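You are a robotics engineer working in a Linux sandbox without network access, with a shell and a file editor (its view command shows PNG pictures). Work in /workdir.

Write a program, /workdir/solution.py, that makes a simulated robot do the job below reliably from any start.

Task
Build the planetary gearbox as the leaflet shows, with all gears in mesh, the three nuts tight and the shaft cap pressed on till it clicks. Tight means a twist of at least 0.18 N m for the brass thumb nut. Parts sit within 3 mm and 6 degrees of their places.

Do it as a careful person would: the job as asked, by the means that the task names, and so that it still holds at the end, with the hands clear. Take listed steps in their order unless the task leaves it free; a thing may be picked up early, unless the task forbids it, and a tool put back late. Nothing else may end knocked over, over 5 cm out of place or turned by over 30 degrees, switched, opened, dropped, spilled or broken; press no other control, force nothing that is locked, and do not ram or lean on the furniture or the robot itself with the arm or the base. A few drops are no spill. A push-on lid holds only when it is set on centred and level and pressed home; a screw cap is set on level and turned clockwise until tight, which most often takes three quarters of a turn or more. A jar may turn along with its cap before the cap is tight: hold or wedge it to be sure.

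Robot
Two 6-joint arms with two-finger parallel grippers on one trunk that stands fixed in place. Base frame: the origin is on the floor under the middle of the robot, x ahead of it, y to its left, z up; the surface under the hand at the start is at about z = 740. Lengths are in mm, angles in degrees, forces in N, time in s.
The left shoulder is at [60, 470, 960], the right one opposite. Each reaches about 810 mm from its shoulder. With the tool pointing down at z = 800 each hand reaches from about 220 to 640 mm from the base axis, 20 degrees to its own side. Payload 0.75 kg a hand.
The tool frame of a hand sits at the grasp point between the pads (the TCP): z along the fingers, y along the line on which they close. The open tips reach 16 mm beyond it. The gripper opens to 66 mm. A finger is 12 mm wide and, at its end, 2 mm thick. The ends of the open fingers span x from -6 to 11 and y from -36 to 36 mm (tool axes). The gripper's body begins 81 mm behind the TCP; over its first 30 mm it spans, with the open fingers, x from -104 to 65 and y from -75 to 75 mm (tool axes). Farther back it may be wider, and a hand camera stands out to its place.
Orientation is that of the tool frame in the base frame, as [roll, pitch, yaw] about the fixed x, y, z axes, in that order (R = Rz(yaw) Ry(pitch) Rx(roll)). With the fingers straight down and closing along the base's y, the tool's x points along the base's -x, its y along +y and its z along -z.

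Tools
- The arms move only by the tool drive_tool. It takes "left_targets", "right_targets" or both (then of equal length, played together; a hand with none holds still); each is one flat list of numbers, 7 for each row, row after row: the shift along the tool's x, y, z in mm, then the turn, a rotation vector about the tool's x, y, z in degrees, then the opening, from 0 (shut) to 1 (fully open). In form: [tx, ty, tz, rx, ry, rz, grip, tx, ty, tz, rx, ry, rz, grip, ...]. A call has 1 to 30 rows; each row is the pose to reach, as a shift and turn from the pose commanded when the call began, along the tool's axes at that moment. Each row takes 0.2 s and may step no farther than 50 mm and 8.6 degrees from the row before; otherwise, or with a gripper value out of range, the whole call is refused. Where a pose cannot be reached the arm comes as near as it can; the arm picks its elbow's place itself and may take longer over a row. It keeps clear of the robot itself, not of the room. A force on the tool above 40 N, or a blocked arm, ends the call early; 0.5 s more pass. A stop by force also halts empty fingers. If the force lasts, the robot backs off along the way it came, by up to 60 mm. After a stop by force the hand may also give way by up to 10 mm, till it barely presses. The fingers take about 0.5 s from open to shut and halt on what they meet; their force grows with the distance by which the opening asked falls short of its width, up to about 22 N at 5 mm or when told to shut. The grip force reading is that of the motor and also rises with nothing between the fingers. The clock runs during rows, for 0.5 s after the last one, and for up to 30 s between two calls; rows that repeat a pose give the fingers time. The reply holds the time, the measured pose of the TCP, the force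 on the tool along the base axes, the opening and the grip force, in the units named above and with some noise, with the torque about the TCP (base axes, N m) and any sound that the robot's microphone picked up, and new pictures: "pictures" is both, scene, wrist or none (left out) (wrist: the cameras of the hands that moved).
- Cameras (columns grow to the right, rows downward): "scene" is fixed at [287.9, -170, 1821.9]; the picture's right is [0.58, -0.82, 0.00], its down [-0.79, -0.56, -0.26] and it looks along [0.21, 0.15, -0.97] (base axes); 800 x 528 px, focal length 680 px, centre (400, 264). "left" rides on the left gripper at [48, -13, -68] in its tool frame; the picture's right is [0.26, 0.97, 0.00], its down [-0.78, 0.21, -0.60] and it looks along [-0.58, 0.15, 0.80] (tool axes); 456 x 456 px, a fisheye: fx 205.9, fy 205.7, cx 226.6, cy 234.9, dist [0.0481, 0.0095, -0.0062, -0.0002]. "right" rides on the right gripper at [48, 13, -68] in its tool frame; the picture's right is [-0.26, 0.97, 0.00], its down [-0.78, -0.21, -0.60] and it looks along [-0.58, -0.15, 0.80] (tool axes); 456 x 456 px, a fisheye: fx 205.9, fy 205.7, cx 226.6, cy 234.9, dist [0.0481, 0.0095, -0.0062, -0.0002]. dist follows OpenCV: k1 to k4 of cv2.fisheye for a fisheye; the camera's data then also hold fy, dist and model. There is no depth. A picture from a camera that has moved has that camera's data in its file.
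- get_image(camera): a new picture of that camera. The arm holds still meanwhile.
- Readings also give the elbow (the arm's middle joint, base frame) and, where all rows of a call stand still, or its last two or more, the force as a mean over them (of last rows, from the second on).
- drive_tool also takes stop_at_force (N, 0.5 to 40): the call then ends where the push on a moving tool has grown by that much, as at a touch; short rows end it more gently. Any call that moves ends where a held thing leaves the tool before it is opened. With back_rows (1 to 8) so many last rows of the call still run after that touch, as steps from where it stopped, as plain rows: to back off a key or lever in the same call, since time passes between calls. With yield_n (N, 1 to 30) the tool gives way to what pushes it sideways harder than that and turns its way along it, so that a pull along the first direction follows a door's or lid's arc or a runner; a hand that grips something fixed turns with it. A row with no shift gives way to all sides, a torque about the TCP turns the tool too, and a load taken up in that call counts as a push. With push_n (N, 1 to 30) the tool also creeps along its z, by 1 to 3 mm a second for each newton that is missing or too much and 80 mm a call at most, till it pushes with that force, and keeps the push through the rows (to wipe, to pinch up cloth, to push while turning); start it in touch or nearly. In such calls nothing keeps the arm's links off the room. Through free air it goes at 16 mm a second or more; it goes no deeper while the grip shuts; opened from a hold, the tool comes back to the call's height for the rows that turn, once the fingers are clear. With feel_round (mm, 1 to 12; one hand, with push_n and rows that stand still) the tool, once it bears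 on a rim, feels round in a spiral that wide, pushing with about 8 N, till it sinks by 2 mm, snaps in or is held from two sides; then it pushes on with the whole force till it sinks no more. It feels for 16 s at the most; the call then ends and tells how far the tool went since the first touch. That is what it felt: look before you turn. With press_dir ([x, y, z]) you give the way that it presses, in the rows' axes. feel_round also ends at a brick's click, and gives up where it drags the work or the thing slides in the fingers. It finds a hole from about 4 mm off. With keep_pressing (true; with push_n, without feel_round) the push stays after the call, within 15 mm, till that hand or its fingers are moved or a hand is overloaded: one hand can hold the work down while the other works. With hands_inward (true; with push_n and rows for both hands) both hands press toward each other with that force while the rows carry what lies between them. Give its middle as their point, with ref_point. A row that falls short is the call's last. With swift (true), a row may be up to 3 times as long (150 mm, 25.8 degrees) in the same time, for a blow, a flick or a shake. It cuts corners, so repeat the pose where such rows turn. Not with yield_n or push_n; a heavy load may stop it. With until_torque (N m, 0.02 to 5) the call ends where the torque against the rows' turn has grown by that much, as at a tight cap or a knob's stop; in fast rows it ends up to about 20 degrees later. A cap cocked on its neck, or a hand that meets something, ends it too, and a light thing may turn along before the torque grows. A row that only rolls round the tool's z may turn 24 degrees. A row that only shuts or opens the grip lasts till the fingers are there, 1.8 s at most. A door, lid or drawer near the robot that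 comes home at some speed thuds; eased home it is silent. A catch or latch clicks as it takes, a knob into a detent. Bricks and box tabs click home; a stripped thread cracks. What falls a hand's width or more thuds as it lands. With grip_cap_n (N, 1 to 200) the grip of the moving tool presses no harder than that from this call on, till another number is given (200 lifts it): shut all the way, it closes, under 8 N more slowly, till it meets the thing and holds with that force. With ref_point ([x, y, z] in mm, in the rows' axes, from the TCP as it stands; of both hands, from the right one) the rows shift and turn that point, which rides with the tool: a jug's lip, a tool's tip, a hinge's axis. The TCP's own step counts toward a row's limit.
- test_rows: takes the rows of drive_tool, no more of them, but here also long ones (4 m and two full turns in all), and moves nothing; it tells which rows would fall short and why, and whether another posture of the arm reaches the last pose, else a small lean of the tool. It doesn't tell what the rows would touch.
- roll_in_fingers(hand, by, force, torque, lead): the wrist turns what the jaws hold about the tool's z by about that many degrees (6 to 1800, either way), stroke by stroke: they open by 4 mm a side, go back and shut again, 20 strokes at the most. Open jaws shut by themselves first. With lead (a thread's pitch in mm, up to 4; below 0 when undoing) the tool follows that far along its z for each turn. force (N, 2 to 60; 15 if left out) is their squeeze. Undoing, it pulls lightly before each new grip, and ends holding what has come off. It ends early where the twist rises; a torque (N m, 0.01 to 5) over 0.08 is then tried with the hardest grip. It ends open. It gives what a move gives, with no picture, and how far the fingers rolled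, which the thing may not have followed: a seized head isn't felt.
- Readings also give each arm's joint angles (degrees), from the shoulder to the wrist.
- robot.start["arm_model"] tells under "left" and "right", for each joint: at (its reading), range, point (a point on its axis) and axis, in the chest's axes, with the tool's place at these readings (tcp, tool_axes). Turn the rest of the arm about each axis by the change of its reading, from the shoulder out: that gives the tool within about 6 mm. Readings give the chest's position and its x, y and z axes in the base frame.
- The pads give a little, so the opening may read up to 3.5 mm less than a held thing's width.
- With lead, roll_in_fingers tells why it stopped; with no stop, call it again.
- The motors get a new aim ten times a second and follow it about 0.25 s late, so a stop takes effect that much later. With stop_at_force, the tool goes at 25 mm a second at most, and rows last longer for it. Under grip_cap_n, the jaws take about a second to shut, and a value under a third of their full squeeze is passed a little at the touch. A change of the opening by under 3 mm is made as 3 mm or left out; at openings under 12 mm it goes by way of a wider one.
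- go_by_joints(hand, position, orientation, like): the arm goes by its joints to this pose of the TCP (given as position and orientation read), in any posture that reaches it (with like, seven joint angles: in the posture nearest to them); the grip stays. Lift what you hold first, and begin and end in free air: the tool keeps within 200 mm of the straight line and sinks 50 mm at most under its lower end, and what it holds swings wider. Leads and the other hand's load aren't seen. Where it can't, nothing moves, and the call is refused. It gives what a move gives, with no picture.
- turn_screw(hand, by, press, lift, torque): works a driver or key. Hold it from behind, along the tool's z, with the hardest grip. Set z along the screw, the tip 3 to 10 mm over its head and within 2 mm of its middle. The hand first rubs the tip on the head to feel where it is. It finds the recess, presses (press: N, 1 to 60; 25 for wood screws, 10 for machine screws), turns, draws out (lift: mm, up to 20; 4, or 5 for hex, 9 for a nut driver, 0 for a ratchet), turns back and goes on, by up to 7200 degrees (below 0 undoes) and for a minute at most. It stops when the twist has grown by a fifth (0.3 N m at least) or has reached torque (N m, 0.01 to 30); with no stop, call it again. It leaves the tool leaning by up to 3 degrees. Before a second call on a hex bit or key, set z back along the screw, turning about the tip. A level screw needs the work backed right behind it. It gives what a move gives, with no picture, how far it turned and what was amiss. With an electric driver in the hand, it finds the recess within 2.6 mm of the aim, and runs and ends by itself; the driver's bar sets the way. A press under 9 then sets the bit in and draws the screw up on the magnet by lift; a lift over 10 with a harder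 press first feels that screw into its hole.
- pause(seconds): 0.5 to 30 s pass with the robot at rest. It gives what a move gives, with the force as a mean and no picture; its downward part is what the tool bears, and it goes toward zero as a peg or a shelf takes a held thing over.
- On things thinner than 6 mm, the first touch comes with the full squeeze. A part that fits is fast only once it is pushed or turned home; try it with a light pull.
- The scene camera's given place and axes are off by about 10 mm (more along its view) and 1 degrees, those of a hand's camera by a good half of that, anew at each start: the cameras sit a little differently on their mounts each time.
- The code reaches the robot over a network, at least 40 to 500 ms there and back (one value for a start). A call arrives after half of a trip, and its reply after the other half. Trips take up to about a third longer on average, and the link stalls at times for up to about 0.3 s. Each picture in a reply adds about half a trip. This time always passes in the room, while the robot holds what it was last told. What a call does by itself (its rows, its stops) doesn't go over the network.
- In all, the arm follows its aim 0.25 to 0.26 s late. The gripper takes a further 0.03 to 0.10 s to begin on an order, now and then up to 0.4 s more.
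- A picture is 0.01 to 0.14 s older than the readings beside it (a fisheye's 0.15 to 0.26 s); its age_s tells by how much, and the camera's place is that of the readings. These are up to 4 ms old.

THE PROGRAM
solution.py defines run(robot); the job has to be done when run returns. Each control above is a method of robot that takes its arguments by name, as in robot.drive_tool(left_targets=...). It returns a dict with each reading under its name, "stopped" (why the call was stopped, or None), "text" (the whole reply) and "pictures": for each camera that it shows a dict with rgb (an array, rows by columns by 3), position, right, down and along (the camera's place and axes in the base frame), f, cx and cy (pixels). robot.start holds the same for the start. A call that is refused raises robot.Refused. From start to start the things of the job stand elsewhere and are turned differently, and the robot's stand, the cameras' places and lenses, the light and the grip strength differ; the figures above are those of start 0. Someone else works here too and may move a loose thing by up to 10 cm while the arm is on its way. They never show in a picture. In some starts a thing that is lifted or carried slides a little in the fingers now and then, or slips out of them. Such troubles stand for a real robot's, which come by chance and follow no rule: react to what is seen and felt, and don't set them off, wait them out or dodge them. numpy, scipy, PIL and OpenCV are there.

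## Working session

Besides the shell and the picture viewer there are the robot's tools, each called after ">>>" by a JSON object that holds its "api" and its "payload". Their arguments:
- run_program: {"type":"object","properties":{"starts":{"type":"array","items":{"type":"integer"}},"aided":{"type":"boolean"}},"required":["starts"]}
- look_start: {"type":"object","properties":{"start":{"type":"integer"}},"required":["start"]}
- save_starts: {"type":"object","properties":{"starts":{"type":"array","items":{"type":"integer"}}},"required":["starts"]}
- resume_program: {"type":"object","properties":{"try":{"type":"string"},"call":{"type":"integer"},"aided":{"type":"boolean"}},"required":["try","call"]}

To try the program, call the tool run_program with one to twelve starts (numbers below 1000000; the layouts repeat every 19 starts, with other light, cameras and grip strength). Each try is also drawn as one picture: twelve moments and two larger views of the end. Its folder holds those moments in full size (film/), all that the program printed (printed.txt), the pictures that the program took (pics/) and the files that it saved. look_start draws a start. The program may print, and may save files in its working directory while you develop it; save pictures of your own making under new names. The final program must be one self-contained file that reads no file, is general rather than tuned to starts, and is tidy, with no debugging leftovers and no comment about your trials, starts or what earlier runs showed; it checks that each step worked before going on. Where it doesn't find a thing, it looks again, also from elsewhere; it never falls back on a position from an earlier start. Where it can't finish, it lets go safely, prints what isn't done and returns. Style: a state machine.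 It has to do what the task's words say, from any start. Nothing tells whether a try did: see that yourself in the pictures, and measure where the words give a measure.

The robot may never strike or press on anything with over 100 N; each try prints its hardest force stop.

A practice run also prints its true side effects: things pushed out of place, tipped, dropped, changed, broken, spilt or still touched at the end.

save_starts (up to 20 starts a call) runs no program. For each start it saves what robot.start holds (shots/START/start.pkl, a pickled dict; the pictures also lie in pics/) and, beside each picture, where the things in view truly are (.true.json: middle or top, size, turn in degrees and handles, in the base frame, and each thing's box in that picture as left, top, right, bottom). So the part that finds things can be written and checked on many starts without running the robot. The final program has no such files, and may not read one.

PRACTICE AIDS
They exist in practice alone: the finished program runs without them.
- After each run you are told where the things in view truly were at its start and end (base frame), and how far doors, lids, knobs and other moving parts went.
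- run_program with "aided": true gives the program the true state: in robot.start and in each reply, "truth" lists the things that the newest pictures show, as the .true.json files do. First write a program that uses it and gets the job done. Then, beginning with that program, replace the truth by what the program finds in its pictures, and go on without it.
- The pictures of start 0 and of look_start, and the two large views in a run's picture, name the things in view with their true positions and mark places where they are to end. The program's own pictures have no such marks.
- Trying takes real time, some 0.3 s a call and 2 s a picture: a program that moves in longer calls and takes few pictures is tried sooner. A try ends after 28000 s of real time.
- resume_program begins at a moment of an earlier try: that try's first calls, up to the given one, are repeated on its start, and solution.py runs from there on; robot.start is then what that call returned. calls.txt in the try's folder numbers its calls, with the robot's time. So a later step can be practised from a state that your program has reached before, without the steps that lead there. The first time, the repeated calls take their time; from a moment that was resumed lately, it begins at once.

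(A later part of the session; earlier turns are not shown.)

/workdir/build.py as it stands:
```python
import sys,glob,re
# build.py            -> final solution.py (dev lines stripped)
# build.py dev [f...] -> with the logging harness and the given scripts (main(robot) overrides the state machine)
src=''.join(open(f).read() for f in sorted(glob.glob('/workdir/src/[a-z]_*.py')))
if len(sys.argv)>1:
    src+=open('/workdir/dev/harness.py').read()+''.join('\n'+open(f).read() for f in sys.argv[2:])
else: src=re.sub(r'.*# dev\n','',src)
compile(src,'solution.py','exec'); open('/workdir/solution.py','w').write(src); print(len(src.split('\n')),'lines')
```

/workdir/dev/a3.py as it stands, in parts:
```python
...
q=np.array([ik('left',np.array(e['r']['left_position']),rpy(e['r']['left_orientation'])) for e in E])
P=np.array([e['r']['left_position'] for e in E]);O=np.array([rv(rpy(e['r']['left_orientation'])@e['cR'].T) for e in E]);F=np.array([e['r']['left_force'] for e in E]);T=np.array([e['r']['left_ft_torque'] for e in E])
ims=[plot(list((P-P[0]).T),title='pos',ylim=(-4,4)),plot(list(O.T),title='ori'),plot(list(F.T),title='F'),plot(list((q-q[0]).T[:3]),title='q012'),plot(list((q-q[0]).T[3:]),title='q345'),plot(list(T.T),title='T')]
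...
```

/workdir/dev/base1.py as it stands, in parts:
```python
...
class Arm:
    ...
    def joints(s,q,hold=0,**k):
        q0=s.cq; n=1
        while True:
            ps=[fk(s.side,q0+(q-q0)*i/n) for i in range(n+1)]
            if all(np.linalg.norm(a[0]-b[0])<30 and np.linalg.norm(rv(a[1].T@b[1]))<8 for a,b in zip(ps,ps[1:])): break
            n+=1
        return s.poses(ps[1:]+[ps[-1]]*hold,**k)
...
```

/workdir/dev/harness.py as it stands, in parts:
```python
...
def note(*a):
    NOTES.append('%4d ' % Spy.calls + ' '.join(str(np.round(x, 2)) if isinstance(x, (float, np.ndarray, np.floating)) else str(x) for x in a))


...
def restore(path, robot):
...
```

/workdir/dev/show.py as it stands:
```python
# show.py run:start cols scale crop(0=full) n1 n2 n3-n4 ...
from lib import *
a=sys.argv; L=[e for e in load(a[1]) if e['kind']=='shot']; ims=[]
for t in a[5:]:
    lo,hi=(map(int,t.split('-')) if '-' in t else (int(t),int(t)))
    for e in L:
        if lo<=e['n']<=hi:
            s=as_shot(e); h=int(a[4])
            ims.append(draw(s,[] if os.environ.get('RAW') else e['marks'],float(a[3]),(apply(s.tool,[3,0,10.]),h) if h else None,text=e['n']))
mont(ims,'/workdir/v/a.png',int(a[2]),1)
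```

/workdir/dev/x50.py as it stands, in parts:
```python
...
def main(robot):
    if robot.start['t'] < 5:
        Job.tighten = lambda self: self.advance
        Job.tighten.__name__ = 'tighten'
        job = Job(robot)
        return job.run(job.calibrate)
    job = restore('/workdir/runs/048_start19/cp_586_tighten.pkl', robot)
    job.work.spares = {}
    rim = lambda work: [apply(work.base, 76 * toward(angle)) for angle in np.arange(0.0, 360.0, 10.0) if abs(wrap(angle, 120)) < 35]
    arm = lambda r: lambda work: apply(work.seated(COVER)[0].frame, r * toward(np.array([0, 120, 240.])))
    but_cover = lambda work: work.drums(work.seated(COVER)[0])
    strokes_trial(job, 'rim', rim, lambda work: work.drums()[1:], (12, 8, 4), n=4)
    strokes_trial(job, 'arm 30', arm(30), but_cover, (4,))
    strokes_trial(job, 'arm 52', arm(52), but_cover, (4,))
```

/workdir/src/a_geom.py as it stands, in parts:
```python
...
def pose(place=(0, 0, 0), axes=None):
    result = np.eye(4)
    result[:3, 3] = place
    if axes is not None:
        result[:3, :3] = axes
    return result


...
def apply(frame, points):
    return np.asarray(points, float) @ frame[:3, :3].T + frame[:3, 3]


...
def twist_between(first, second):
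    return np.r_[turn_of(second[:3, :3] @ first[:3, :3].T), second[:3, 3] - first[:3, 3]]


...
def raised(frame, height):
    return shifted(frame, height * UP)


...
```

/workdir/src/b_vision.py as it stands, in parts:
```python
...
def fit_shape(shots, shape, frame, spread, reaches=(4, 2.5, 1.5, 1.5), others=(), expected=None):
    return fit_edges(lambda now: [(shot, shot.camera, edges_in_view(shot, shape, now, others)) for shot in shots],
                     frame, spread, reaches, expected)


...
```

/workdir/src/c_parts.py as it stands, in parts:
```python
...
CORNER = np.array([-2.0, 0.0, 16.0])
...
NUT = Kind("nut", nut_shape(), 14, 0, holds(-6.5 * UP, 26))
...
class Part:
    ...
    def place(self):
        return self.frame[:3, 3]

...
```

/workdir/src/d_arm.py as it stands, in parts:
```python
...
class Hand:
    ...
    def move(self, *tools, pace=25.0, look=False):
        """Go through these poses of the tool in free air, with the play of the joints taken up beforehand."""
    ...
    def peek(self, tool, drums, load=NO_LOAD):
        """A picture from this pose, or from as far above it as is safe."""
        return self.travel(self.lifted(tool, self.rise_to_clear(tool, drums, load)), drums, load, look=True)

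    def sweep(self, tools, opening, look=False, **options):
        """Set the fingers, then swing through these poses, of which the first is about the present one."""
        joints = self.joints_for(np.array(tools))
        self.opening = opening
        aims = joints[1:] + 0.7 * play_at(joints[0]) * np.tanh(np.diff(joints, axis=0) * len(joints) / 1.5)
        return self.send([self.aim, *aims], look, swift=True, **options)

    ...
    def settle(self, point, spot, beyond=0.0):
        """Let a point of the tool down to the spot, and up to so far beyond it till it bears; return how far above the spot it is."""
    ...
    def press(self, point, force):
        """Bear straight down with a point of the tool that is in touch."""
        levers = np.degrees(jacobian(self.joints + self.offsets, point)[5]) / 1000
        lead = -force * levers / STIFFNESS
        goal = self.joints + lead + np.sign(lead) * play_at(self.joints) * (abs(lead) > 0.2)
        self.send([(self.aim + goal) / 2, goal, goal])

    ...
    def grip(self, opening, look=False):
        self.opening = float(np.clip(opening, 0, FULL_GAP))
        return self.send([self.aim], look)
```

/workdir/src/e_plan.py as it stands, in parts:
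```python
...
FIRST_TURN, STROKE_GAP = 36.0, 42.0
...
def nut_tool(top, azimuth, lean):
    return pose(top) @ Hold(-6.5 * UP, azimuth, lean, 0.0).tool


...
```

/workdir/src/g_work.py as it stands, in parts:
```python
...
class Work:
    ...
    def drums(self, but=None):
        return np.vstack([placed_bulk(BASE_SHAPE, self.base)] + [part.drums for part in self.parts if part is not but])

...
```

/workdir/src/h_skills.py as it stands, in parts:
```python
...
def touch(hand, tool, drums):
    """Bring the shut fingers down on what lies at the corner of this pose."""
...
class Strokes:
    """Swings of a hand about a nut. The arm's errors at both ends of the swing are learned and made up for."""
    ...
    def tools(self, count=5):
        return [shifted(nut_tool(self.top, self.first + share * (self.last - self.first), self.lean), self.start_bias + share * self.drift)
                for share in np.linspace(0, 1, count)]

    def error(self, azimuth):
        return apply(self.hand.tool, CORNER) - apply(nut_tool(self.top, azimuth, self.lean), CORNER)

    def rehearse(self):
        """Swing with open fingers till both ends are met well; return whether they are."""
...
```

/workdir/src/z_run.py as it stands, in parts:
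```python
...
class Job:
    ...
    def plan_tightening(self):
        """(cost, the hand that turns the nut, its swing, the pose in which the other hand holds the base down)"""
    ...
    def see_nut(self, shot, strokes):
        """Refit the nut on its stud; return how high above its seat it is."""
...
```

>>> {"api": "run_program", "payload": {"starts": [0,1,2,3,4,5,7,8,11,14,15,16], "aided": true}}

```text
start 0: the program ran to its end; ended at 1123 s after 632 calls; force stops 0; side effects: gear kit board is still touched; picture: runs/050_start0/film.png
truly, at the start (base frame, mm): steel dowel middle [430.0, 150.0, 763.0], turned -90.0 degrees; planet gear middle [440.0, 395.0, 759.0], turned -90.0 degrees; steel dowel middle [488.0, 150.0, 763.0], turned -90.0 degrees; planet gear middle [445.0, 207.0, 755.0], turned -16.0 degrees; steel dowel middle [546.0, 150.0, 763.0], turned -90.0 degrees; planet gear middle [376.0, 145.0, 753.0], turned 53.0 degrees; blue bearing middle [510.0, 400.0, 757.0], turned -90.0 degrees; blue bearing middle [510.0, 340.0, 757.0], turned -90.0 degrees; blue bearing middle [510.0, 280.0, 757.0], turned -90.0 degrees; blue bearing middle [510.0, 220.0, 757.0], turned -90.0 degrees; sun gear middle [640.0, 210.0, 780.0], turned -90.0 degrees; ring gear middle [645.0, 360.0, 760.0], turned 148.0 degrees; three-armed cover middle [601.0, -320.0, 761.0], turned -90.0 degrees; hand crank middle [686.0, -87.0, 765.0], turned 92.0 degrees; brass thumb nut middle [435.0, -140.0, 758.0], turned -90.0 degrees; brass thumb nut middle [435.0, -205.0, 758.0], turned -90.0 degrees
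truly, at the end (base frame, mm): planet gear middle [358.0, 90.0, 747.0], turned -143.0 degrees; planet gear middle [507.0, 40.0, 778.0], turned -10.0 degrees; planet gear middle [561.0, 9.0, 778.0], turned 30.0 degrees; blue bearing middle [507.0, -22.0, 775.0], turned -89.0 degrees; sun gear middle [525.0, 9.0, 792.0], turned -102.0 degrees; ring gear middle [646.0, 361.0, 760.0], turned 148.0 degrees; three-armed cover middle [601.0, -320.0, 761.0], turned -90.0 degrees; hand crank middle [686.0, -87.0, 765.0], turned 92.0 degrees; brass thumb nut middle [435.0, -140.0, 758.0], turned -90.0 degrees; brass thumb nut middle [435.0, -205.0, 758.0], turned -90.0 degrees; brass thumb nut middle [393.0, -274.0, 755.0], turned 119.0 degrees; shaft cap middle [441.0, -441.0, 751.0], turned 36.0 degrees; gearbox base middle [525.0, 9.0, 779.0], turned -90.0 degrees; gearbox kit board middle [545.0, 10.0, 752.0], turned -90.0 degrees
[' 632 == recover 10 right t 1123.1'] 5 setbacks calls 632 real 958 cpu 59

start 1: the program ran to its end; ended at 1700 s after 941 calls; force stops 0; side effects: none; picture: runs/050_start1/film.png
truly, at the start (base frame, mm): steel dowel middle [480.0, 150.0, 763.0], turned -90.0 degrees; planet gear middle [490.0, 395.0, 759.0], turned -90.0 degrees; steel dowel middle [538.0, 150.0, 763.0], turned -90.0 degrees; planet gear middle [490.0, 320.0, 759.0], turned -90.0 degrees; steel dowel middle [596.0, 150.0, 763.0], turned -90.0 degrees; planet gear middle [416.0, 164.0, 751.0], turned -126.0 degrees; blue bearing middle [560.0, 400.0, 757.0], turned -90.0 degrees; blue bearing middle [560.0, 340.0, 757.0], turned -90.0 degrees; blue bearing middle [560.0, 280.0, 757.0], turned -90.0 degrees; blue bearing middle [560.0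, 220.0, 757.0], turned -90.0 degrees; sun gear middle [690.0, 210.0, 780.0], turned -90.0 degrees; ring gear middle [753.0, 345.0, 757.0], turned -35.0 degrees; three-armed cover middle [651.0, -320.0, 761.0], turned -90.0 degrees; hand crank middle [685.0, -158.0, 765.0], turned -90.0 degrees; brass thumb nut middle [485.0, -140.0, 758.0], turned -90.0 degrees; brass thumb nut middle [485.0, -205.0, 758.0], turned -90.0 degrees
truly, at the end (base frame, mm): planet gear middle [557.0, -18.0, 778.0], turned -146.0 degrees; steel dowel middle [558.0, 44.0, 775.0], turned -135.0 degrees; planet gear middle [558.0, 44.0, 778.0], turned -63.0 degrees; steel dowel middle [611.0, 12.0, 775.0], turned -125.0 degrees; planet gear middle [612.0, 12.0, 778.0], turned -3.0 degrees; sun gear middle [576.0, 13.0, 792.0], turned -127.0 degrees; ring gear middle [575.0, 14.0, 778.0], turned -59.0 degrees; three-armed cover middle [557.0, 13.0, 797.0], turned -91.0 degrees; hand crank middle [545.0, -17.0, 804.0], turned -68.0 degrees; brass thumb nut middle [614.0, 77.0, 815.0], turned -115.0 degrees; brass thumb nut middle [501.0, 13.0, 815.0], turned -81.0 degrees; brass thumb nut middle [612.0, -53.0, 815.0], turned 20.0 degrees; shaft cap middle [425.0, -312.0, 751.0], turned -104.0 degrees; gearbox base middle [576.0, 13.0, 779.0], turned -91.0 degrees; gearbox kit board middle [595.0, 11.0, 752.0], turned -90.0 degrees; gearbox leaflet middle [890.0, -48.0, 873.0], turned -90.0 degrees
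[' 941 == survey 16 right t 1699.9'] 6 setbacks calls 941 real 1616 cpu 82

start 2: the program ran to its end; ended at 1604 s after 834 calls; force stops 0; side effects: none; picture: runs/050_start2/film.png
truly, at the start (base frame, mm): steel dowel middle [430.0, 150.0, 763.0], turned -90.0 degrees; planet gear middle [440.0, 395.0, 759.0], turned -90.0 degrees; steel dowel middle [488.0, 150.0, 763.0], turned -90.0 degrees; planet gear middle [440.0, 320.0, 759.0], turned -90.0 degrees; steel dowel middle [546.0, 150.0, 763.0], turned -90.0 degrees; planet gear middle [333.0, 127.0, 747.0], turned -137.0 degrees; blue bearing middle [510.0, 400.0, 757.0], turned -90.0 degrees; blue bearing middle [510.0, 340.0, 757.0], turned -90.0 degrees; blue bearing middle [510.0, 280.0, 757.0], turned -90.0 degrees; blue bearing middle [510.0, 220.0, 757.0], turned -90.0 degrees; sun gear middle [640.0, 210.0, 780.0], turned -90.0 degrees; ring gear middle [712.0, 366.0, 755.0], turned 27.0 degrees; three-armed cover middle [601.0, -320.0, 761.0], turned -90.0 degrees; hand crank middle [681.0, -61.0, 765.0], turned -88.0 degrees; brass thumb nut middle [435.0, -140.0, 758.0], turned -90.0 degrees; brass thumb nut middle [435.0, -205.0, 758.0], turned -90.0 degrees
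truly, at the end (base frame, mm): steel dowel middle [505.0, -21.0, 775.0], turned -117.0 degrees; planet gear middle [505.0, -22.0, 778.0], turned -28.0 degrees; steel dowel middle [505.0, 41.0, 775.0], turned -175.0 degrees; planet gear middle [506.0, 41.0, 778.0], turned -92.0 degrees; steel dowel middle [559.0, 10.0, 775.0], turned -98.0 degrees; planet gear middle [559.0, 10.0, 778.0], turned 129.0 degrees; sun gear middle [524.0, 11.0, 792.0], turned -99.0 degrees; ring gear middle [525.0, 10.0, 778.0], turned -20.0 degrees; three-armed cover middle [505.0, 11.0, 797.0], turned -90.0 degrees; hand crank middle [539.0, -1.0, 820.0], turned -38.0 degrees; brass thumb nut middle [561.0, 75.0, 815.0], turned -80.0 degrees; brass thumb nut middle [448.0, 10.0, 815.0], turned -82.0 degrees; brass thumb nut middle [561.0, -55.0, 815.0], turned 114.0 degrees; shaft cap middle [524.0, 11.0, 822.0], turned 7.0 degrees
[' 834 == report 18 right t 1603.9'] 0 setbacks calls 834 real 1369 cpu 76

start 3: the program ran to its end; ended at 1432 s after 738 calls; force stops 0; side effects: none; picture: runs/050_start3/film.png
truly, at the start (base frame, mm): steel dowel middle [430.0, 150.0, 763.0], turned -90.0 degrees; planet gear middle [440.0, 395.0, 759.0], turned -90.0 degrees; planet gear middle [335.0, 147.0, 747.0], turned -75.0 degrees; steel dowel middle [546.0, 150.0, 763.0], turned -90.0 degrees; planet gear middle [456.0, 281.0, 755.0], turned -14.0 degrees; blue bearing middle [510.0, 400.0, 757.0], turned -90.0 degrees; blue bearing middle [510.0, 340.0, 757.0], turned -90.0 degrees; blue bearing middle [510.0, 280.0, 757.0], turned -90.0 degrees; blue bearing middle [510.0, 220.0, 757.0], turned -90.0 degrees; sun gear middle [640.0, 210.0, 780.0],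 turned -90.0 degrees; ring gear middle [657.0, 432.0, 755.0], turned 92.0 degrees; three-armed cover middle [601.0, -320.0, 761.0], turned -90.0 degrees; hand crank middle [635.0, -159.0, 765.0], turned -90.0 degrees; brass thumb nut middle [435.0, -140.0, 758.0], turned -90.0 degrees; brass thumb nut middle [435.0, -205.0, 758.0], turned -90.0 degrees; brass thumb nut middle [343.0, -356.0, 747.0], turned -157.0 degrees
truly, at the end (base frame, mm): steel dowel middle [506.0, -21.0, 775.0], turned -126.0 degrees; planet gear middle [507.0, -22.0, 778.0], turned -50.0 degrees; steel dowel middle [505.0, 41.0, 775.0], turned -108.0 degrees; planet gear middle [505.0, 41.0, 778.0], turned -70.0 degrees; steel dowel middle [560.0, 11.0, 775.0], turned -133.0 degrees; planet gear middle [560.0, 11.0, 778.0], turned -111.0 degrees; sun gear middle [524.0, 10.0, 792.0], turned -97.0 degrees; ring gear middle [524.0, 10.0, 778.0], turned 8.0 degrees; three-armed cover middle [505.0, 9.0, 797.0], turned -89.0 degrees; hand crank middle [635.0, -159.0, 765.0], turned -90.0 degrees; brass thumb nut middle [560.0, 76.0, 815.0], turned -119.0 degrees; brass thumb nut middle [449.0, 9.0, 815.0], turned -93.0 degrees; brass thumb nut middle [540.0, -97.0, 761.0], turned -17.0 degrees; shaft cap middle [393.0, -343.0, 755.0], turned 108.0 degrees; gearbox base middle [524.0, 10.0, 779.0], turned -89.0 degrees; gearbox kit board middle [545.0, 10.0, 752.0], turned -90.0 degrees
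[' 738 == locate 15 right t 1431.8'] 5 setbacks calls 738 real 1324 cpu 69

start 4: the program ran to its end; ended at 1496 s after 846 calls; force stops 0; side effects: none; picture: runs/050_start4/film.png
truly, at the start (base frame, mm): steel dowel middle [480.0, 150.0, 763.0], turned -90.0 degrees; planet gear middle [490.0, 395.0, 759.0], turned -90.0 degrees; steel dowel middle [538.0, 150.0, 763.0], turned -90.0 degrees; planet gear middle [384.0, 209.0, 747.0], turned -25.0 degrees; steel dowel middle [596.0, 150.0, 763.0], turned -90.0 degrees; planet gear middle [504.0, 201.0, 755.0], turned -144.0 degrees; blue bearing middle [560.0, 400.0, 757.0], turned -90.0 degrees; blue bearing middle [560.0, 340.0, 757.0], turned -90.0 degrees; blue bearing middle [560.0, 280.0, 757.0], turned -90.0 degrees; blue bearing middle [560.0, 220.0, 757.0], turned -90.0 degrees; sun gear middle [690.0, 210.0, 780.0], turned -90.0 degrees; ring gear middle [701.0, 370.0, 759.0], turned 32.0 degrees; three-armed cover middle [651.0, -320.0, 761.0], turned -90.0 degrees; hand crank middle [685.0, -159.0, 765.0], turned -90.0 degrees; brass thumb nut middle [485.0, -140.0, 758.0], turned -90.0 degrees; brass thumb nut middle [485.0, -205.0, 758.0], turned -90.0 degrees
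truly, at the end (base frame, mm): steel dowel middle [553.0, -22.0, 775.0], turned -172.0 degrees; planet gear middle [553.0, -22.0, 778.0], turned -172.0 degrees; steel dowel middle [554.0, 40.0, 775.0], turned -108.0 degrees; planet gear middle [554.0, 40.0, 778.0], turned -11.0 degrees; steel dowel middle [608.0, 9.0, 775.0], turned -126.0 degrees; planet gear middle [608.0, 9.0, 778.0], turned 151.0 degrees; sun gear middle [572.0, 8.0, 792.0], turned -100.0 degrees; ring gear middle [571.0, 10.0, 778.0], turned -13.0 degrees; three-armed cover middle [553.0, 9.0, 797.0], turned -91.0 degrees; hand crank middle [568.0, -12.0, 819.0], turned -100.0 degrees; brass thumb nut middle [610.0, 73.0, 815.0], turned -72.0 degrees; brass thumb nut middle [497.0, 10.0, 815.0], turned -104.0 degrees; brass thumb nut middle [608.0, -57.0, 815.0], turned -60.0 degrees; shaft cap middle [572.0, 7.0, 823.0], turned 124.0 degrees
[' 846 == report 18 right t 1495.8'] 0 setbacks calls 846 real 1347 cpu 66

start 5: the program ran to its end; ended at 1841 s after 988 calls; force stops 1, the hardest at 40 N; side effects: none; picture: runs/050_start5/film.png
truly, at the start (base frame, mm): steel dowel middle [430.0, 250.0, 763.0], turned -90.0 degrees; planet gear middle [440.0, 495.0, 759.0], turned -90.0 degrees; steel dowel middle [488.0, 250.0, 763.0], turned -90.0 degrees; planet gear middle [348.0, 281.0, 747.0], turned 170.0 degrees; steel dowel middle [546.0, 250.0, 763.0], turned -90.0 degrees; planet gear middle [435.0, 302.0, 755.0], turned 7.0 degrees; blue bearing middle [510.0, 500.0, 757.0], turned -90.0 degrees; blue bearing middle [510.0, 440.0, 757.0], turned -90.0 degrees; blue bearing middle [510.0, 380.0, 757.0], turned -90.0 degrees; blue bearing middle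 [510.0, 320.0, 757.0], turned -90.0 degrees; sun gear middle [640.0, 310.0, 780.0], turned -90.0 degrees; ring gear middle [707.0, 452.0, 756.0], turned -176.0 degrees; three-armed cover middle [601.0, -220.0, 761.0], turned -90.0 degrees; hand crank middle [635.0, -58.0, 765.0], turned -90.0 degrees; brass thumb nut middle [359.0, -144.0, 747.0], turned -61.0 degrees; brass thumb nut middle [435.0, -105.0, 758.0], turned -90.0 degrees
truly, at the end (base frame, mm): steel dowel middle [506.0, 81.0, 775.0], turned -148.0 degrees; planet gear middle [505.0, 81.0, 778.0], turned -162.0 degrees; steel dowel middle [506.0, 143.0, 775.0], turned 148.0 degrees; planet gear middle [506.0, 143.0, 778.0], turned -138.0 degrees; steel dowel middle [560.0, 112.0, 775.0], turned -157.0 degrees; planet gear middle [560.0, 112.0, 778.0], turned -37.0 degrees; sun gear middle [524.0, 112.0, 792.0], turned -111.0 degrees; ring gear middle [523.0, 113.0, 778.0], turned 137.0 degrees; three-armed cover middle [533.0, 96.0, 797.0], turned 30.0 degrees; hand crank middle [504.0, 82.0, 804.0], turned -64.0 degrees; brass thumb nut middle [561.0, 177.0, 815.0], turned -20.0 degrees; brass thumb nut middle [449.0, 112.0, 815.0], turned -65.0 degrees; brass thumb nut middle [562.0, 47.0, 815.0], turned -63.0 degrees; shaft cap middle [394.0, -350.0, 749.0], turned 0.0 degrees; gearbox base middle [524.0, 112.0, 779.0], turned -90.0 degrees; gearbox kit board middle [545.0, 110.0, 752.0], turned -90.0 degrees
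[' 988 == survey 16 right t 1840.7'] 7 setbacks calls 988 real 1675 cpu 72

start 7: the program ran to its end; ended at 1778 s after 823 calls; force stops 0; side effects: none; picture: runs/050_start7/film.png
truly, at the start (base frame, mm): steel dowel middle [430.0, 250.0, 763.0], turned -90.0 degrees; planet gear middle [440.0, 495.0, 759.0], turned -90.0 degrees; steel dowel middle [488.0, 250.0, 763.0], turned -90.0 degrees; planet gear middle [440.0, 420.0, 759.0], turned -90.0 degrees; steel dowel middle [546.0, 250.0, 763.0], turned -90.0 degrees; planet gear middle [372.0, 253.0, 752.0], turned 145.0 degrees; blue bearing middle [510.0, 500.0, 757.0], turned -90.0 degrees; blue bearing middle [510.0, 440.0, 757.0], turned -90.0 degrees; blue bearing middle [510.0, 380.0, 757.0], turned -90.0 degrees; blue bearing middle [510.0, 320.0, 757.0], turned -90.0 degrees; sun gear middle [640.0, 310.0, 780.0], turned -90.0 degrees; ring gear middle [692.0, 479.0, 755.0], turned 114.0 degrees; three-armed cover middle [601.0, -220.0, 761.0], turned -90.0 degrees; hand crank middle [676.0, 91.0, 765.0], turned 95.0 degrees; brass thumb nut middle [386.0, -148.0, 755.0], turned -113.0 degrees; brass thumb nut middle [435.0, -105.0, 758.0], turned -90.0 degrees
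truly, at the end (base frame, mm): steel dowel middle [506.0, 79.0, 775.0], turned -68.0 degrees; planet gear middle [507.0, 142.0, 778.0], turned -94.0 degrees; steel dowel middle [507.0, 141.0, 775.0], turned 119.0 degrees; planet gear middle [505.0, 79.0, 778.0], turned -32.0 degrees; steel dowel middle [560.0, 109.0, 775.0], turned -115.0 degrees; planet gear middle [560.0, 109.0, 778.0], turned 129.0 degrees; sun gear middle [524.0, 109.0, 792.0], turned -142.0 degrees; ring gear middle [525.0, 110.0, 778.0], turned 64.0 degrees; three-armed cover middle [534.0, 93.0, 797.0], turned 30.0 degrees; hand crank middle [540.0, 120.0, 820.0], turned 37.0 degrees; brass thumb nut middle [449.0, 110.0, 815.0], turned -69.0 degrees; brass thumb nut middle [562.0, 174.0, 815.0], turned -102.0 degrees; brass thumb nut middle [561.0, 45.0, 815.0], turned -75.0 degrees; shaft cap middle [524.0, 109.0, 822.0], turned -3.0 degrees
[' 823 == report 18 left t 1778.2'] 3 setbacks calls 823 real 1463 cpu 82

start 8: the program ran to its end; ended at 1457 s after 845 calls; force stops 0; side effects: gearbox crank is still touched; picture: runs/050_start8/film.png
truly, at the start (base frame, mm): steel dowel middle [430.0, 150.0, 763.0], turned -90.0 degrees; planet gear middle [440.0, 395.0, 759.0], turned -90.0 degrees; steel dowel middle [488.0, 150.0, 763.0], turned -90.0 degrees; planet gear middle [360.0, 152.0, 747.0], turned 81.0 degrees; steel dowel middle [546.0, 150.0, 763.0], turned -90.0 degrees; planet gear middle [440.0, 245.0, 759.0], turned -90.0 degrees; blue bearing middle [510.0, 400.0, 757.0], turned -90.0 degrees; blue bearing middle [510.0, 340.0, 757.0], turned -90.0 degrees; blue bearing middle [510.0, 280.0, 757.0], turned -90.0 degrees; blue bearing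 middle [510.0, 220.0, 757.0], turned -90.0 degrees; sun gear middle [640.0, 210.0, 780.0], turned -90.0 degrees; ring gear middle [697.0, 341.0, 757.0], turned -82.0 degrees; three-armed cover middle [601.0, -320.0, 761.0], turned -90.0 degrees; hand crank middle [695.0, -106.0, 765.0], turned 94.0 degrees; brass thumb nut middle [435.0, -140.0, 758.0], turned -90.0 degrees; brass thumb nut middle [435.0, -205.0, 758.0], turned -90.0 degrees
truly, at the end (base frame, mm): steel dowel middle [506.0, -22.0, 775.0], turned -97.0 degrees; planet gear middle [506.0, -22.0, 778.0], turned -66.0 degrees; steel dowel middle [505.0, 40.0, 775.0], turned -158.0 degrees; planet gear middle [560.0, 10.0, 778.0], turned 35.0 degrees; steel dowel middle [560.0, 9.0, 775.0], turned -118.0 degrees; planet gear middle [505.0, 41.0, 778.0], turned -105.0 degrees; sun gear middle [524.0, 9.0, 792.0], turned -83.0 degrees; ring gear middle [523.0, 10.0, 778.0], turned -104.0 degrees; three-armed cover middle [505.0, 10.0, 797.0], turned -90.0 degrees; hand crank middle [504.0, 10.0, 839.0], turned 176.0 degrees; brass thumb nut middle [561.0, 74.0, 815.0], turned -108.0 degrees; brass thumb nut middle [448.0, 10.0, 815.0], turned -78.0 degrees; brass thumb nut middle [561.0, -56.0, 815.0], turned -168.0 degrees; shaft cap middle [392.0, -391.0, 755.0], turned 19.0 degrees; gearbox base middle [523.0, 9.0, 779.0], turned -90.0 degrees; gearbox kit board middle [545.0, 10.0, 752.0], turned -90.0 degrees
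[' 845 == put_aside 16 left t 1456.8'] 5 setbacks calls 845 real 1491 cpu 81

start 11: the program ran to its end; ended at 1125 s after 636 calls; force stops 0; side effects: none; picture: runs/050_start11/film.png
truly, at the start (base frame, mm): steel dowel middle [430.0, 250.0, 763.0], turned -90.0 degrees; planet gear middle [440.0, 495.0, 759.0], turned -90.0 degrees; steel dowel middle [488.0, 250.0, 763.0], turned -90.0 degrees; planet gear middle [440.0, 420.0, 759.0], turned -90.0 degrees; steel dowel middle [670.0, 164.0, 763.0], turned -108.0 degrees; planet gear middle [351.0, 251.0, 747.0], turned 58.0 degrees; blue bearing middle [510.0, 500.0, 757.0], turned -90.0 degrees; blue bearing middle [510.0, 440.0, 757.0], turned -90.0 degrees; blue bearing middle [510.0, 380.0, 757.0], turned -90.0 degrees; blue bearing middle [510.0, 320.0, 757.0], turned -90.0 degrees; sun gear middle [640.0, 310.0, 780.0], turned -90.0 degrees; ring gear middle [695.0, 462.0, 757.0], turned -59.0 degrees; three-armed cover middle [601.0, -220.0, 761.0], turned -90.0 degrees; hand crank middle [635.0, -58.0, 765.0], turned -90.0 degrees; brass thumb nut middle [435.0, -149.0, 755.0], turned -2.0 degrees; brass thumb nut middle [435.0, -105.0, 758.0], turned -90.0 degrees
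truly, at the end (base frame, mm): planet gear middle [507.0, 79.0, 778.0], turned -157.0 degrees; planet gear middle [507.0, 140.0, 778.0], turned -94.0 degrees; steel dowel middle [561.0, 110.0, 775.0], turned -145.0 degrees; planet gear middle [560.0, 110.0, 778.0], turned 43.0 degrees; sun gear middle [525.0, 110.0, 792.0], turned -114.0 degrees; ring gear middle [524.0, 109.0, 778.0], turned -95.0 degrees; three-armed cover middle [309.0, -36.0, 748.0], turned -120.0 degrees; hand crank middle [635.0, -58.0, 765.0], turned -90.0 degrees; brass thumb nut middle [435.0, -149.0, 755.0], turned -2.0 degrees; brass thumb nut middle [435.0, -105.0, 758.0], turned -90.0 degrees; brass thumb nut middle [437.0, -211.0, 755.0], turned 133.0 degrees; shaft cap middle [268.0, -170.0, 747.0], turned 39.0 degrees; gearbox base middle [525.0, 110.0, 779.0], turned -90.0 degrees; gearbox kit board middle [545.0, 110.0, 752.0], turned -90.0 degrees
[' 636 == recover 12 left t 1125.3'] 5 setbacks calls 636 real 970 cpu 55

start 14: the program ran to its end; ended at 1938 s after 850 calls; force stops 0; side effects: none; picture: runs/050_start14/film.png
truly, at the start (base frame, mm): steel dowel middle [430.0, 250.0, 763.0], turned -90.0 degrees; planet gear middle [440.0, 495.0, 759.0], turned -90.0 degrees; steel dowel middle [488.0, 250.0, 763.0], turned -90.0 degrees; planet gear middle [377.0, 209.0, 753.0], turned 177.0 degrees; steel dowel middle [682.0, 151.0, 763.0], turned 29.0 degrees; planet gear middle [379.0, 290.0, 753.0], turned 138.0 degrees; blue bearing middle [510.0, 500.0, 757.0], turned -90.0 degrees; blue bearing middle [510.0, 440.0, 757.0], turned -90.0 degrees; blue bearing middle [510.0, 380.0, 757.0], turned -90.0 degrees; blue bearing middle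 [510.0, 320.0, 757.0], turned -90.0 degrees; sun gear middle [640.0, 310.0, 780.0], turned -90.0 degrees; ring gear middle [697.0, 431.0, 757.0], turned -23.0 degrees; three-armed cover middle [601.0, -220.0, 761.0], turned -90.0 degrees; hand crank middle [635.0, -59.0, 765.0], turned -90.0 degrees; brass thumb nut middle [367.0, -144.0, 747.0], turned 171.0 degrees; brass thumb nut middle [432.0, -145.0, 755.0], turned 80.0 degrees
truly, at the end (base frame, mm): planet gear middle [505.0, 81.0, 778.0], turned -158.0 degrees; steel dowel middle [506.0, 142.0, 775.0], turned -84.0 degrees; planet gear middle [559.0, 111.0, 778.0], turned 144.0 degrees; steel dowel middle [559.0, 111.0, 775.0], turned -92.0 degrees; planet gear middle [506.0, 143.0, 778.0], turned -178.0 degrees; sun gear middle [523.0, 111.0, 792.0], turned -115.0 degrees; ring gear middle [523.0, 112.0, 778.0], turned -90.0 degrees; three-armed cover middle [505.0, 112.0, 797.0], turned -90.0 degrees; hand crank middle [509.0, 77.0, 811.0], turned -64.0 degrees; brass thumb nut middle [562.0, 176.0, 815.0], turned 62.0 degrees; brass thumb nut middle [448.0, 112.0, 815.0], turned 20.0 degrees; brass thumb nut middle [560.0, 46.0, 815.0], turned 111.0 degrees; shaft cap middle [477.0, -257.0, 755.0], turned -5.0 degrees; gearbox base middle [523.0, 111.0, 779.0], turned -90.0 degrees; gearbox kit board middle [545.0, 110.0, 752.0], turned -90.0 degrees; gearbox leaflet middle [825.0, 110.0, 873.0], turned -90.0 degrees
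[' 850 == survey 16 right t 1937.2'] 7 setbacks calls 850 real 1512 cpu 87

start 15: the program ran to its end; ended at 1411 s after 804 calls; force stops 0; side effects: none; picture: runs/050_start15/film.png
truly, at the start (base frame, mm): steel dowel middle [430.0, 150.0, 763.0], turned -90.0 degrees; planet gear middle [440.0, 395.0, 759.0], turned -90.0 degrees; steel dowel middle [488.0, 150.0, 763.0], turned -90.0 degrees; planet gear middle [457.0, 218.0, 755.0], turned 172.0 degrees; steel dowel middle [546.0, 150.0, 763.0], turned -90.0 degrees; planet gear middle [376.0, 167.0, 753.0], turned -141.0 degrees; blue bearing middle [510.0, 400.0, 757.0], turned -90.0 degrees; blue bearing middle [510.0, 340.0, 757.0], turned -90.0 degrees; blue bearing middle [510.0, 280.0, 757.0], turned -90.0 degrees; blue bearing middle [510.0, 220.0, 757.0], turned -90.0 degrees; sun gear middle [640.0, 210.0, 780.0], turned -90.0 degrees; ring gear middle [703.0, 341.0, 757.0], turned 154.0 degrees; three-armed cover middle [601.0, -320.0, 761.0], turned -90.0 degrees; hand crank middle [635.0, -159.0, 765.0], turned -90.0 degrees; brass thumb nut middle [435.0, -140.0, 758.0], turned -90.0 degrees; brass thumb nut middle [376.0, -247.0, 749.0], turned -163.0 degrees
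truly, at the end (base frame, mm): steel dowel middle [505.0, -22.0, 775.0], turned -107.0 degrees; planet gear middle [504.0, -22.0, 778.0], turned -65.0 degrees; steel dowel middle [506.0, 40.0, 775.0], turned -69.0 degrees; planet gear middle [560.0, 9.0, 778.0], turned 76.0 degrees; steel dowel middle [559.0, 8.0, 775.0], turned -161.0 degrees; planet gear middle [505.0, 40.0, 778.0], turned 17.0 degrees; sun gear middle [523.0, 9.0, 792.0], turned -87.0 degrees; ring gear middle [523.0, 10.0, 778.0], turned 121.0 degrees; three-armed cover middle [504.0, 10.0, 797.0], turned -91.0 degrees; hand crank middle [524.0, -10.0, 820.0], turned -87.0 degrees; brass thumb nut middle [562.0, 73.0, 815.0], turned -86.0 degrees; brass thumb nut middle [448.0, 10.0, 815.0], turned 71.0 degrees; brass thumb nut middle [560.0, -57.0, 815.0], turned -71.0 degrees; shaft cap middle [523.0, 9.0, 822.0], turned 116.0 degrees
[' 804 == report 18 right t 1410.7'] 0 setbacks calls 804 real 1280 cpu 65

start 16: the program ran to its end; ended at 812 s after 460 calls; force stops 0; side effects: gear kit board is still touched; picture: runs/050_start16/film.png
truly, at the start (base frame, mm): steel dowel middle [430.0, 250.0, 763.0], turned -90.0 degrees; planet gear middle [440.0, 495.0, 759.0], turned -90.0 degrees; steel dowel middle [488.0, 250.0, 763.0], turned -90.0 degrees; planet gear middle [440.0, 420.0, 759.0], turned -90.0 degrees; steel dowel middle [668.0, 149.0, 763.0], turned -88.0 degrees; planet gear middle [362.0, 239.0, 747.0], turned -6.0 degrees; blue bearing middle [510.0, 500.0, 757.0], turned -90.0 degrees; blue bearing middle [510.0, 440.0, 757.0], turned -90.0 degrees; blue bearing middle [510.0, 380.0, 757.0], turned -90.0 degrees; blue bearing middle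 [510.0, 320.0, 757.0], turned -90.0 degrees; sun gear middle [640.0, 310.0, 780.0], turned -90.0 degrees; ring gear middle [646.0, 430.0, 760.0], turned 25.0 degrees; three-armed cover middle [601.0, -220.0, 761.0], turned -90.0 degrees; hand crank middle [635.0, -59.0, 765.0], turned -90.0 degrees; brass thumb nut middle [435.0, -40.0, 758.0], turned -90.0 degrees; brass thumb nut middle [435.0, -105.0, 758.0], turned -90.0 degrees
truly, at the end (base frame, mm): steel dowel middle [506.0, 79.0, 775.0], turned -58.0 degrees; planet gear middle [440.0, 495.0, 759.0], turned -90.0 degrees; steel dowel middle [506.0, 142.0, 775.0], turned -111.0 degrees; planet gear middle [440.0, 420.0, 759.0], turned -90.0 degrees; steel dowel middle [560.0, 110.0, 775.0], turned -81.0 degrees; planet gear middle [362.0, 239.0, 747.0], turned -6.0 degrees; blue bearing middle [506.0, 80.0, 775.0], turned -147.0 degrees; blue bearing middle [506.0, 142.0, 775.0], turned -139.0 degrees; blue bearing middle [560.0, 110.0, 775.0], turned -143.0 degrees; sun gear middle [524.0, 110.0, 792.0], turned -121.0 degrees; ring gear middle [647.0, 430.0, 760.0], turned 25.0 degrees; three-armed cover middle [601.0, -220.0, 761.0], turned -90.0 degrees; hand crank middle [635.0, -59.0, 765.0], turned -90.0 degrees; brass thumb nut middle [435.0, -40.0, 758.0], turned -90.0 degrees; brass thumb nut middle [435.0, -105.0, 758.0], turned -90.0 degrees; brass thumb nut middle [367.0, -201.0, 747.0], turned 107.0 degrees
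[' 460 == recover 8 left t 812.4'] 5 setbacks calls 460 real 673 cpu 43
```

```bash
cd /workdir; ls -d runs/* | tail -14
```

```text
runs/048_start6
runs/049_start19
runs/050_start0
runs/050_start1
runs/050_start11
runs/050_start14
runs/050_start15
runs/050_start16
runs/050_start2
runs/050_start3
runs/050_start4
runs/050_start5
runs/050_start7
runs/050_start8
```

```bash
cd /workdir; grep -e TRIAL -e ROWS -e ' nut ' -e holder -e base runs/049_start19/notes.txt | cut -c1-120; for s in 0 1 3 5 7 8 11 14 16; do echo "--$s"; grep '!!' runs/050_start$s/notes.txt | cut -c1-90 | tr '\n' ';'; echo; done
```

```text
 587   base [-0.03  0.04 -0.78  0.48  1.42 -0.01] 0.91 347
 587 TRIAL rim [37, np.float64(-47.53424606751677), np.float64(-93.53424606751676)] [-49.16 -56.13   0.04]
 588   nut [37.6  66.84 64.68] 0.96 90
 597   nut [37.63 66.66 64.5 ] 0.82 77
 604 ROWS 12
 608   nut [34.76 67.53 63.83] 0.81 76
 612   nut [32.15 69.08 63.76] 0.94 88
 612 ROWS 8
 616   nut [28.84 70.98 63.59] 0.79 74
 620   nut [25.95 72.5  63.09] 0.8 75
 620 ROWS 4
 624   nut [22.45 74.27 62.15] 0.78 73
 628   nut [18.72 76.25 62.48] 0.83 78
 628 holder at [-49.55 -56.89   2.75]
 635   base [-0.08  0.03  6.86 -9.69  6.47  0.14] 0.91 305
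 635 TRIAL arm 30 [37, np.float64(-55.90306561264948), np.float64(-101.90306561264947)] [  8.44 -16.76  43.67]
 636   nut [19.05 76.61 63.06] 0.96 90
 647   nut [18.85 76.4  62.9 ] 0.96 90
 655 ROWS 4
 659   nut [17.35 76.47 63.12] 0.85 80
 663   nut [16.85 76.71 62.68] 0.85 80
 667   nut [15.41 77.22 61.81] 0.83 78
 667 holder at [  7.78 -16.48  43.8 ]
 674   base [  0.16  -0.05   7.9  -12.18   5.33   0.03] 0.88 314
 674 TRIAL arm 52 [37, np.float64(-56.16056406236465), np.float64(-102.16056406236464)] [ 19.83 -35.12  43.45]
 675   nut [15.83 77.29 62.49] 1.0 94
 686   nut [15.5  77.05 62.34] 0.93 87
 694 ROWS 4
 698   nut [13.44 77.12 62.08] 0.83 78
 702   nut [12.03 77.31 61.87] 0.8 75
 706   nut [ 9.7  77.69 61.75] 0.82 77
 706 holder at [ 18.07 -34.5   43.85]
--0
 523 !! the fingers do not get down beside it; 549 !! the fingers do not get down beside it; 578 !! the fingers do not get down beside it; 604 !! the fingers do not get down beside it; 632 !! the fingers do not get down beside it;
--1
 502 !! stopped in row 3 (left hand): the held thing left the tool; 823 !! it does not go in; 892 !! it is not in its seat; 899 !! it is not in its seat; 921 !! none is in sight; 941 !! none is in sight;
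--3
 714 !! it is not in its seat; 720 !! its edges do not show clearly; 729 !! it has been moved; 735 !! it has been moved; 738 !! it has been moved;
--5
 523 !! it does not go in; 568 !! stopped in row 1 (left hand): the force on the tool passed its limit at 40 N (the ; 919 !! it is not in its seat; 926 !! it is not in its seat; 948 !! none is in sight; 968 !! none is in sight; 988 !! none is in sight;
--7
 612 !! it is not between the fingers; 618 !! it is not between the fingers; 624 !! it is not between the fingers;
--8
 743 !! the base is not where it was; 745 !! the base is not where it was; 747 !! the base is not where it was; 791 !! it does not sit right; 845 !! it does not go in;
--11
 558 !! the fingers do not get down beside it; 580 !! the fingers do not get down beside it; 599 !! the fingers do not get down beside it; 617 !! the fingers do not get down beside it; 636 !! the fingers do not get down beside it;
--14
 374 !! it has been moved; 570 !! its edges do not show clearly; 781 !! it is not in its seat; 788 !! it is not in its seat; 810 !! none is in sight; 830 !! none is in sight; 850 !! none is in sight;
--16
 356 !! the fingers do not get down beside it; 382 !! the fingers do not get down beside it; 408 !! the fingers do not get down beside it; 434 !! the fingers do not get down beside it; 460 !! the fingers do not get down beside it;
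```

```bash
cd /workdir; grep -e TRIAL -e ROWS -e ' nut ' -e stroke -e dry runs/049_start19/notes.txt | cut -c1-120 | head -42; cd dev; RAW=1 python3 show.py 49:19 4 3 75 597 608 612 616 647 659 663 667
```

```text
 587 TRIAL rim [37, np.float64(-47.53424606751677), np.float64(-93.53424606751676)] [-49.16 -56.13   0.04]
 588   nut [37.6  66.84 64.68] 0.96 90
 597   nut [37.63 66.66 64.5 ] 0.82 77
 602   dry [-1.32 -2.46 -2.07] [ 0.3  -0.87  1.61] [1.06 1.97 1.66] [-1.27 -1.37 -2.79]
 604   dry [-0.53 -0.35 -0.45] [ 0.88 -0.05  0.61] [1.48 2.25 2.01] [-2.31 -1.61 -3.57]
 604 ROWS 12
 605   stroke [-0.5 -0.3 -0.4] [-0.4  1.1 -0.7] 24.4 0.03 15.4
 607   stroke [ 0.8  0.8 -0.3] [-1.8  0.2 -0.2] 24.5 0.08 17.5
 608   nut [34.76 67.53 63.83] 0.81 76
 609   stroke [ 3.1 -0.5  0.7] [-0.8 -1.   0.5] 24.5 0.08 18.0
 611   stroke [-1.5  0.1 -0.4] [-1.7  1.2 -0.6] 24.4 0.14 18.1
 612   nut [32.15 69.08 63.76] 0.94 88
 612 ROWS 8
 613   stroke [ 2.1 -1.4  0.7] [-1.6 -0.5  0.3] 24.5 0.06 18.3
 615   stroke [-1.9  0.4  0.3] [-2.1  1.9 -0.1] 24.4 0.07 19.1
 616   nut [28.84 70.98 63.59] 0.79 74
 617   stroke [ 2.9 -1.2 -0.1] [-1.4 -0.6 -0.5] 24.5 0.01 14.6
 619   stroke [-1.6  0.8  0.4] [-2.2  1.6 -0.4] 24.4 0.09 18.4
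 620   nut [25.95 72.5  63.09] 0.8 75
 620 ROWS 4
 621   stroke [ 2.5 -0.6  0.6] [-1.1 -0.9  0.4] 24.5 0.07 18.5
 623   stroke [-1.3  2.6 -1.1] [-2.4  2.8 -1.3] 24.5 0.07 20.4
 624   nut [22.45 74.27 62.15] 0.78 73
 625   stroke [ 3.7 -0.4  1.1] [-1.2 -1.   0.8] 24.4 0.11 19.2
 627   stroke [-3.1 -0.2  0.3] [-2.7  2.3 -0.3] 24.4 0.06 19.0
 628   nut [18.72 76.25 62.48] 0.83 78
 635 TRIAL arm 30 [37, np.float64(-55.90306561264948), np.float64(-101.90306561264947)] [  8.44 -16.76  43.67]
 636   nut [19.05 76.61 63.06] 0.96 90
 647   nut [18.85 76.4  62.9 ] 0.96 90
 653   dry [ 0.64 -3.01 -0.11] [ 0.98 -2.05  4.72] [-0.51  2.41  0.08] [-0.18 -0.97 -3.39]
 655   dry [-0.23 -0.93 -0.02] [ 0.93 -0.67  1.31] [-0.33  3.15  0.1 ] [-1.01 -1.24 -4.32]
 655 ROWS 4
 656   stroke [-0.2 -0.9 -0. ] [ 0.2  0.6 -0.4] 24.6 0.06 17.1
 658   stroke [ 0.5  1.  -0.4] [-0.   0.8 -0.3] 24.6 0.08 17.6
 659   nut [17.35 76.47 63.12] 0.85 80
 660   stroke [-0.4  1.  -0.4] [ 1.4  1.6 -0.2] 24.5 0.06 17.9
 662   stroke [-0.3  0.   0.5] [0.4 1.4 0. ] 24.5 0.05 17.8
 663   nut [16.85 76.71 62.68] 0.85 80
 664   stroke [ 0.2 -0.3  0.6] [0.2 0.2 0.5] 24.5 0.07 17.9
 666   stroke [-0.1 -0.5 -0.8] [-0.5  0.1 -0.4] 24.5 0.04 18.7
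 667   nut [15.41 77.22 61.81] 0.83 78
 674 TRIAL arm 52 [37, np.float64(-56.16056406236465), np.float64(-102.16056406236464)] [ 19.83 -35.12  43.45]
```

View /workdir/v/a.png

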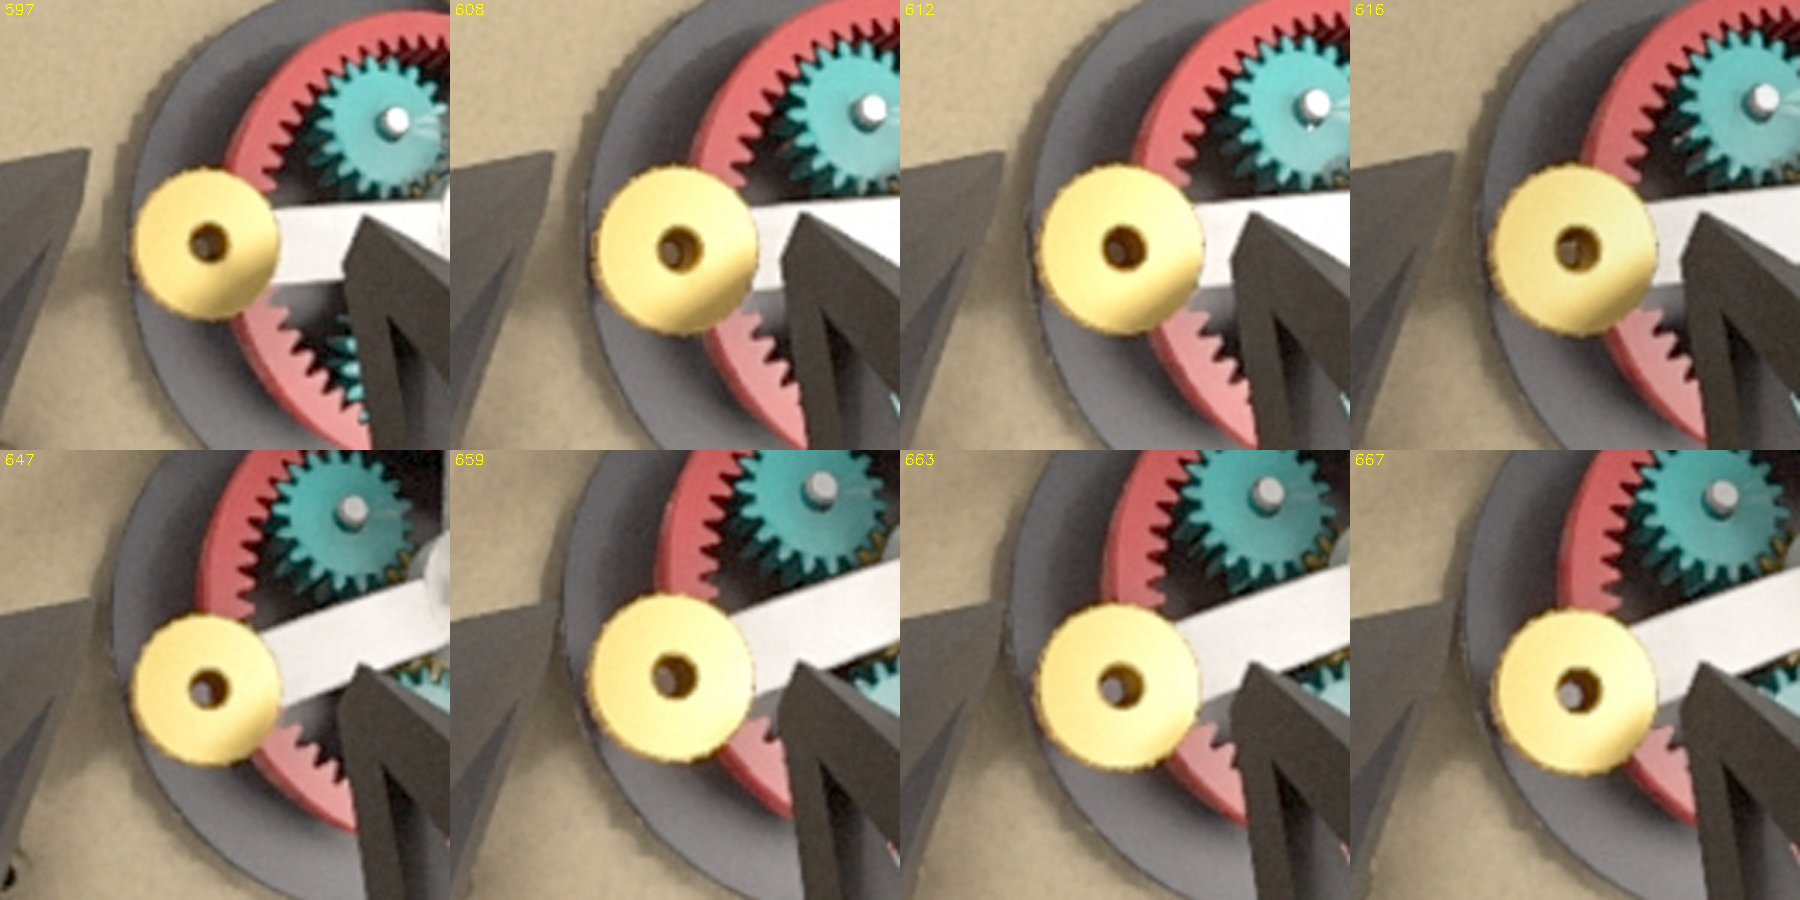

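```bash
cd /workdir; cat > dev/x51.py <<'E'
def main(robot):
    job = restore('/workdir/runs/048_start19/cp_586_tighten.pkl', robot)
    part, work = job.part, job.work
    cost, hand, swing, hold = job.plan_tightening()
    hand.opening = STROKE_GAP + 2
    strokes = Strokes(hand, part.place.copy(), *swing)
    job.see_nut(hand.peek(raised(strokes.tools()[0], 25), work.drums()), strokes)
    touch(hand.partner, hold, work.drums())
    hand.partner.press(CORNER, 12.0)
    job.see_nut(hand.move(raised(strokes.tools()[0], 12), pace=12, look=True), strokes)
    hand.settle(CORNER, apply(strokes.tools()[0], CORNER))
    strokes.rehearse()
    top = strokes.top.copy()
    def rep(name, shot, share):
        az = strokes.first + share * (strokes.last - strokes.first)
        fit = fit_shape([shot], NUT.shape, pose(top), (0.01, 0.01, 0.01, 3, 3, .1), (7, 4, 2.5, 1.5))
        want = nut_tool(top, az, strokes.lean)
        note('P', name, 'nut', (fit.frame[:3, 3] - top)[:2], 'hand', strokes.error(az), 'rot', twist_between(want, hand.tool)[:3], 'F', np.array(hand.reply['left_force']), 'slack', hand.slack, 'q', hand.joints.round(1))
    for gap in (STROKE_GAP, 0, 0):
        T = strokes.tools()
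        rep('set', hand.grip(gap, look=True), 0)
        for k in range(4):
            rep('fwd', hand.sweep(T[k:k + 2], gap, look=True), (k + 1) / 4)
        rep('open', hand.grip(STROKE_GAP - 3, look=True), 1)
        rep('back', hand.sweep(T[::-1], STROKE_GAP - 3, look=True), 0)
E
python3 build.py dev dev/x51.py
```

```text
2354 lines
```

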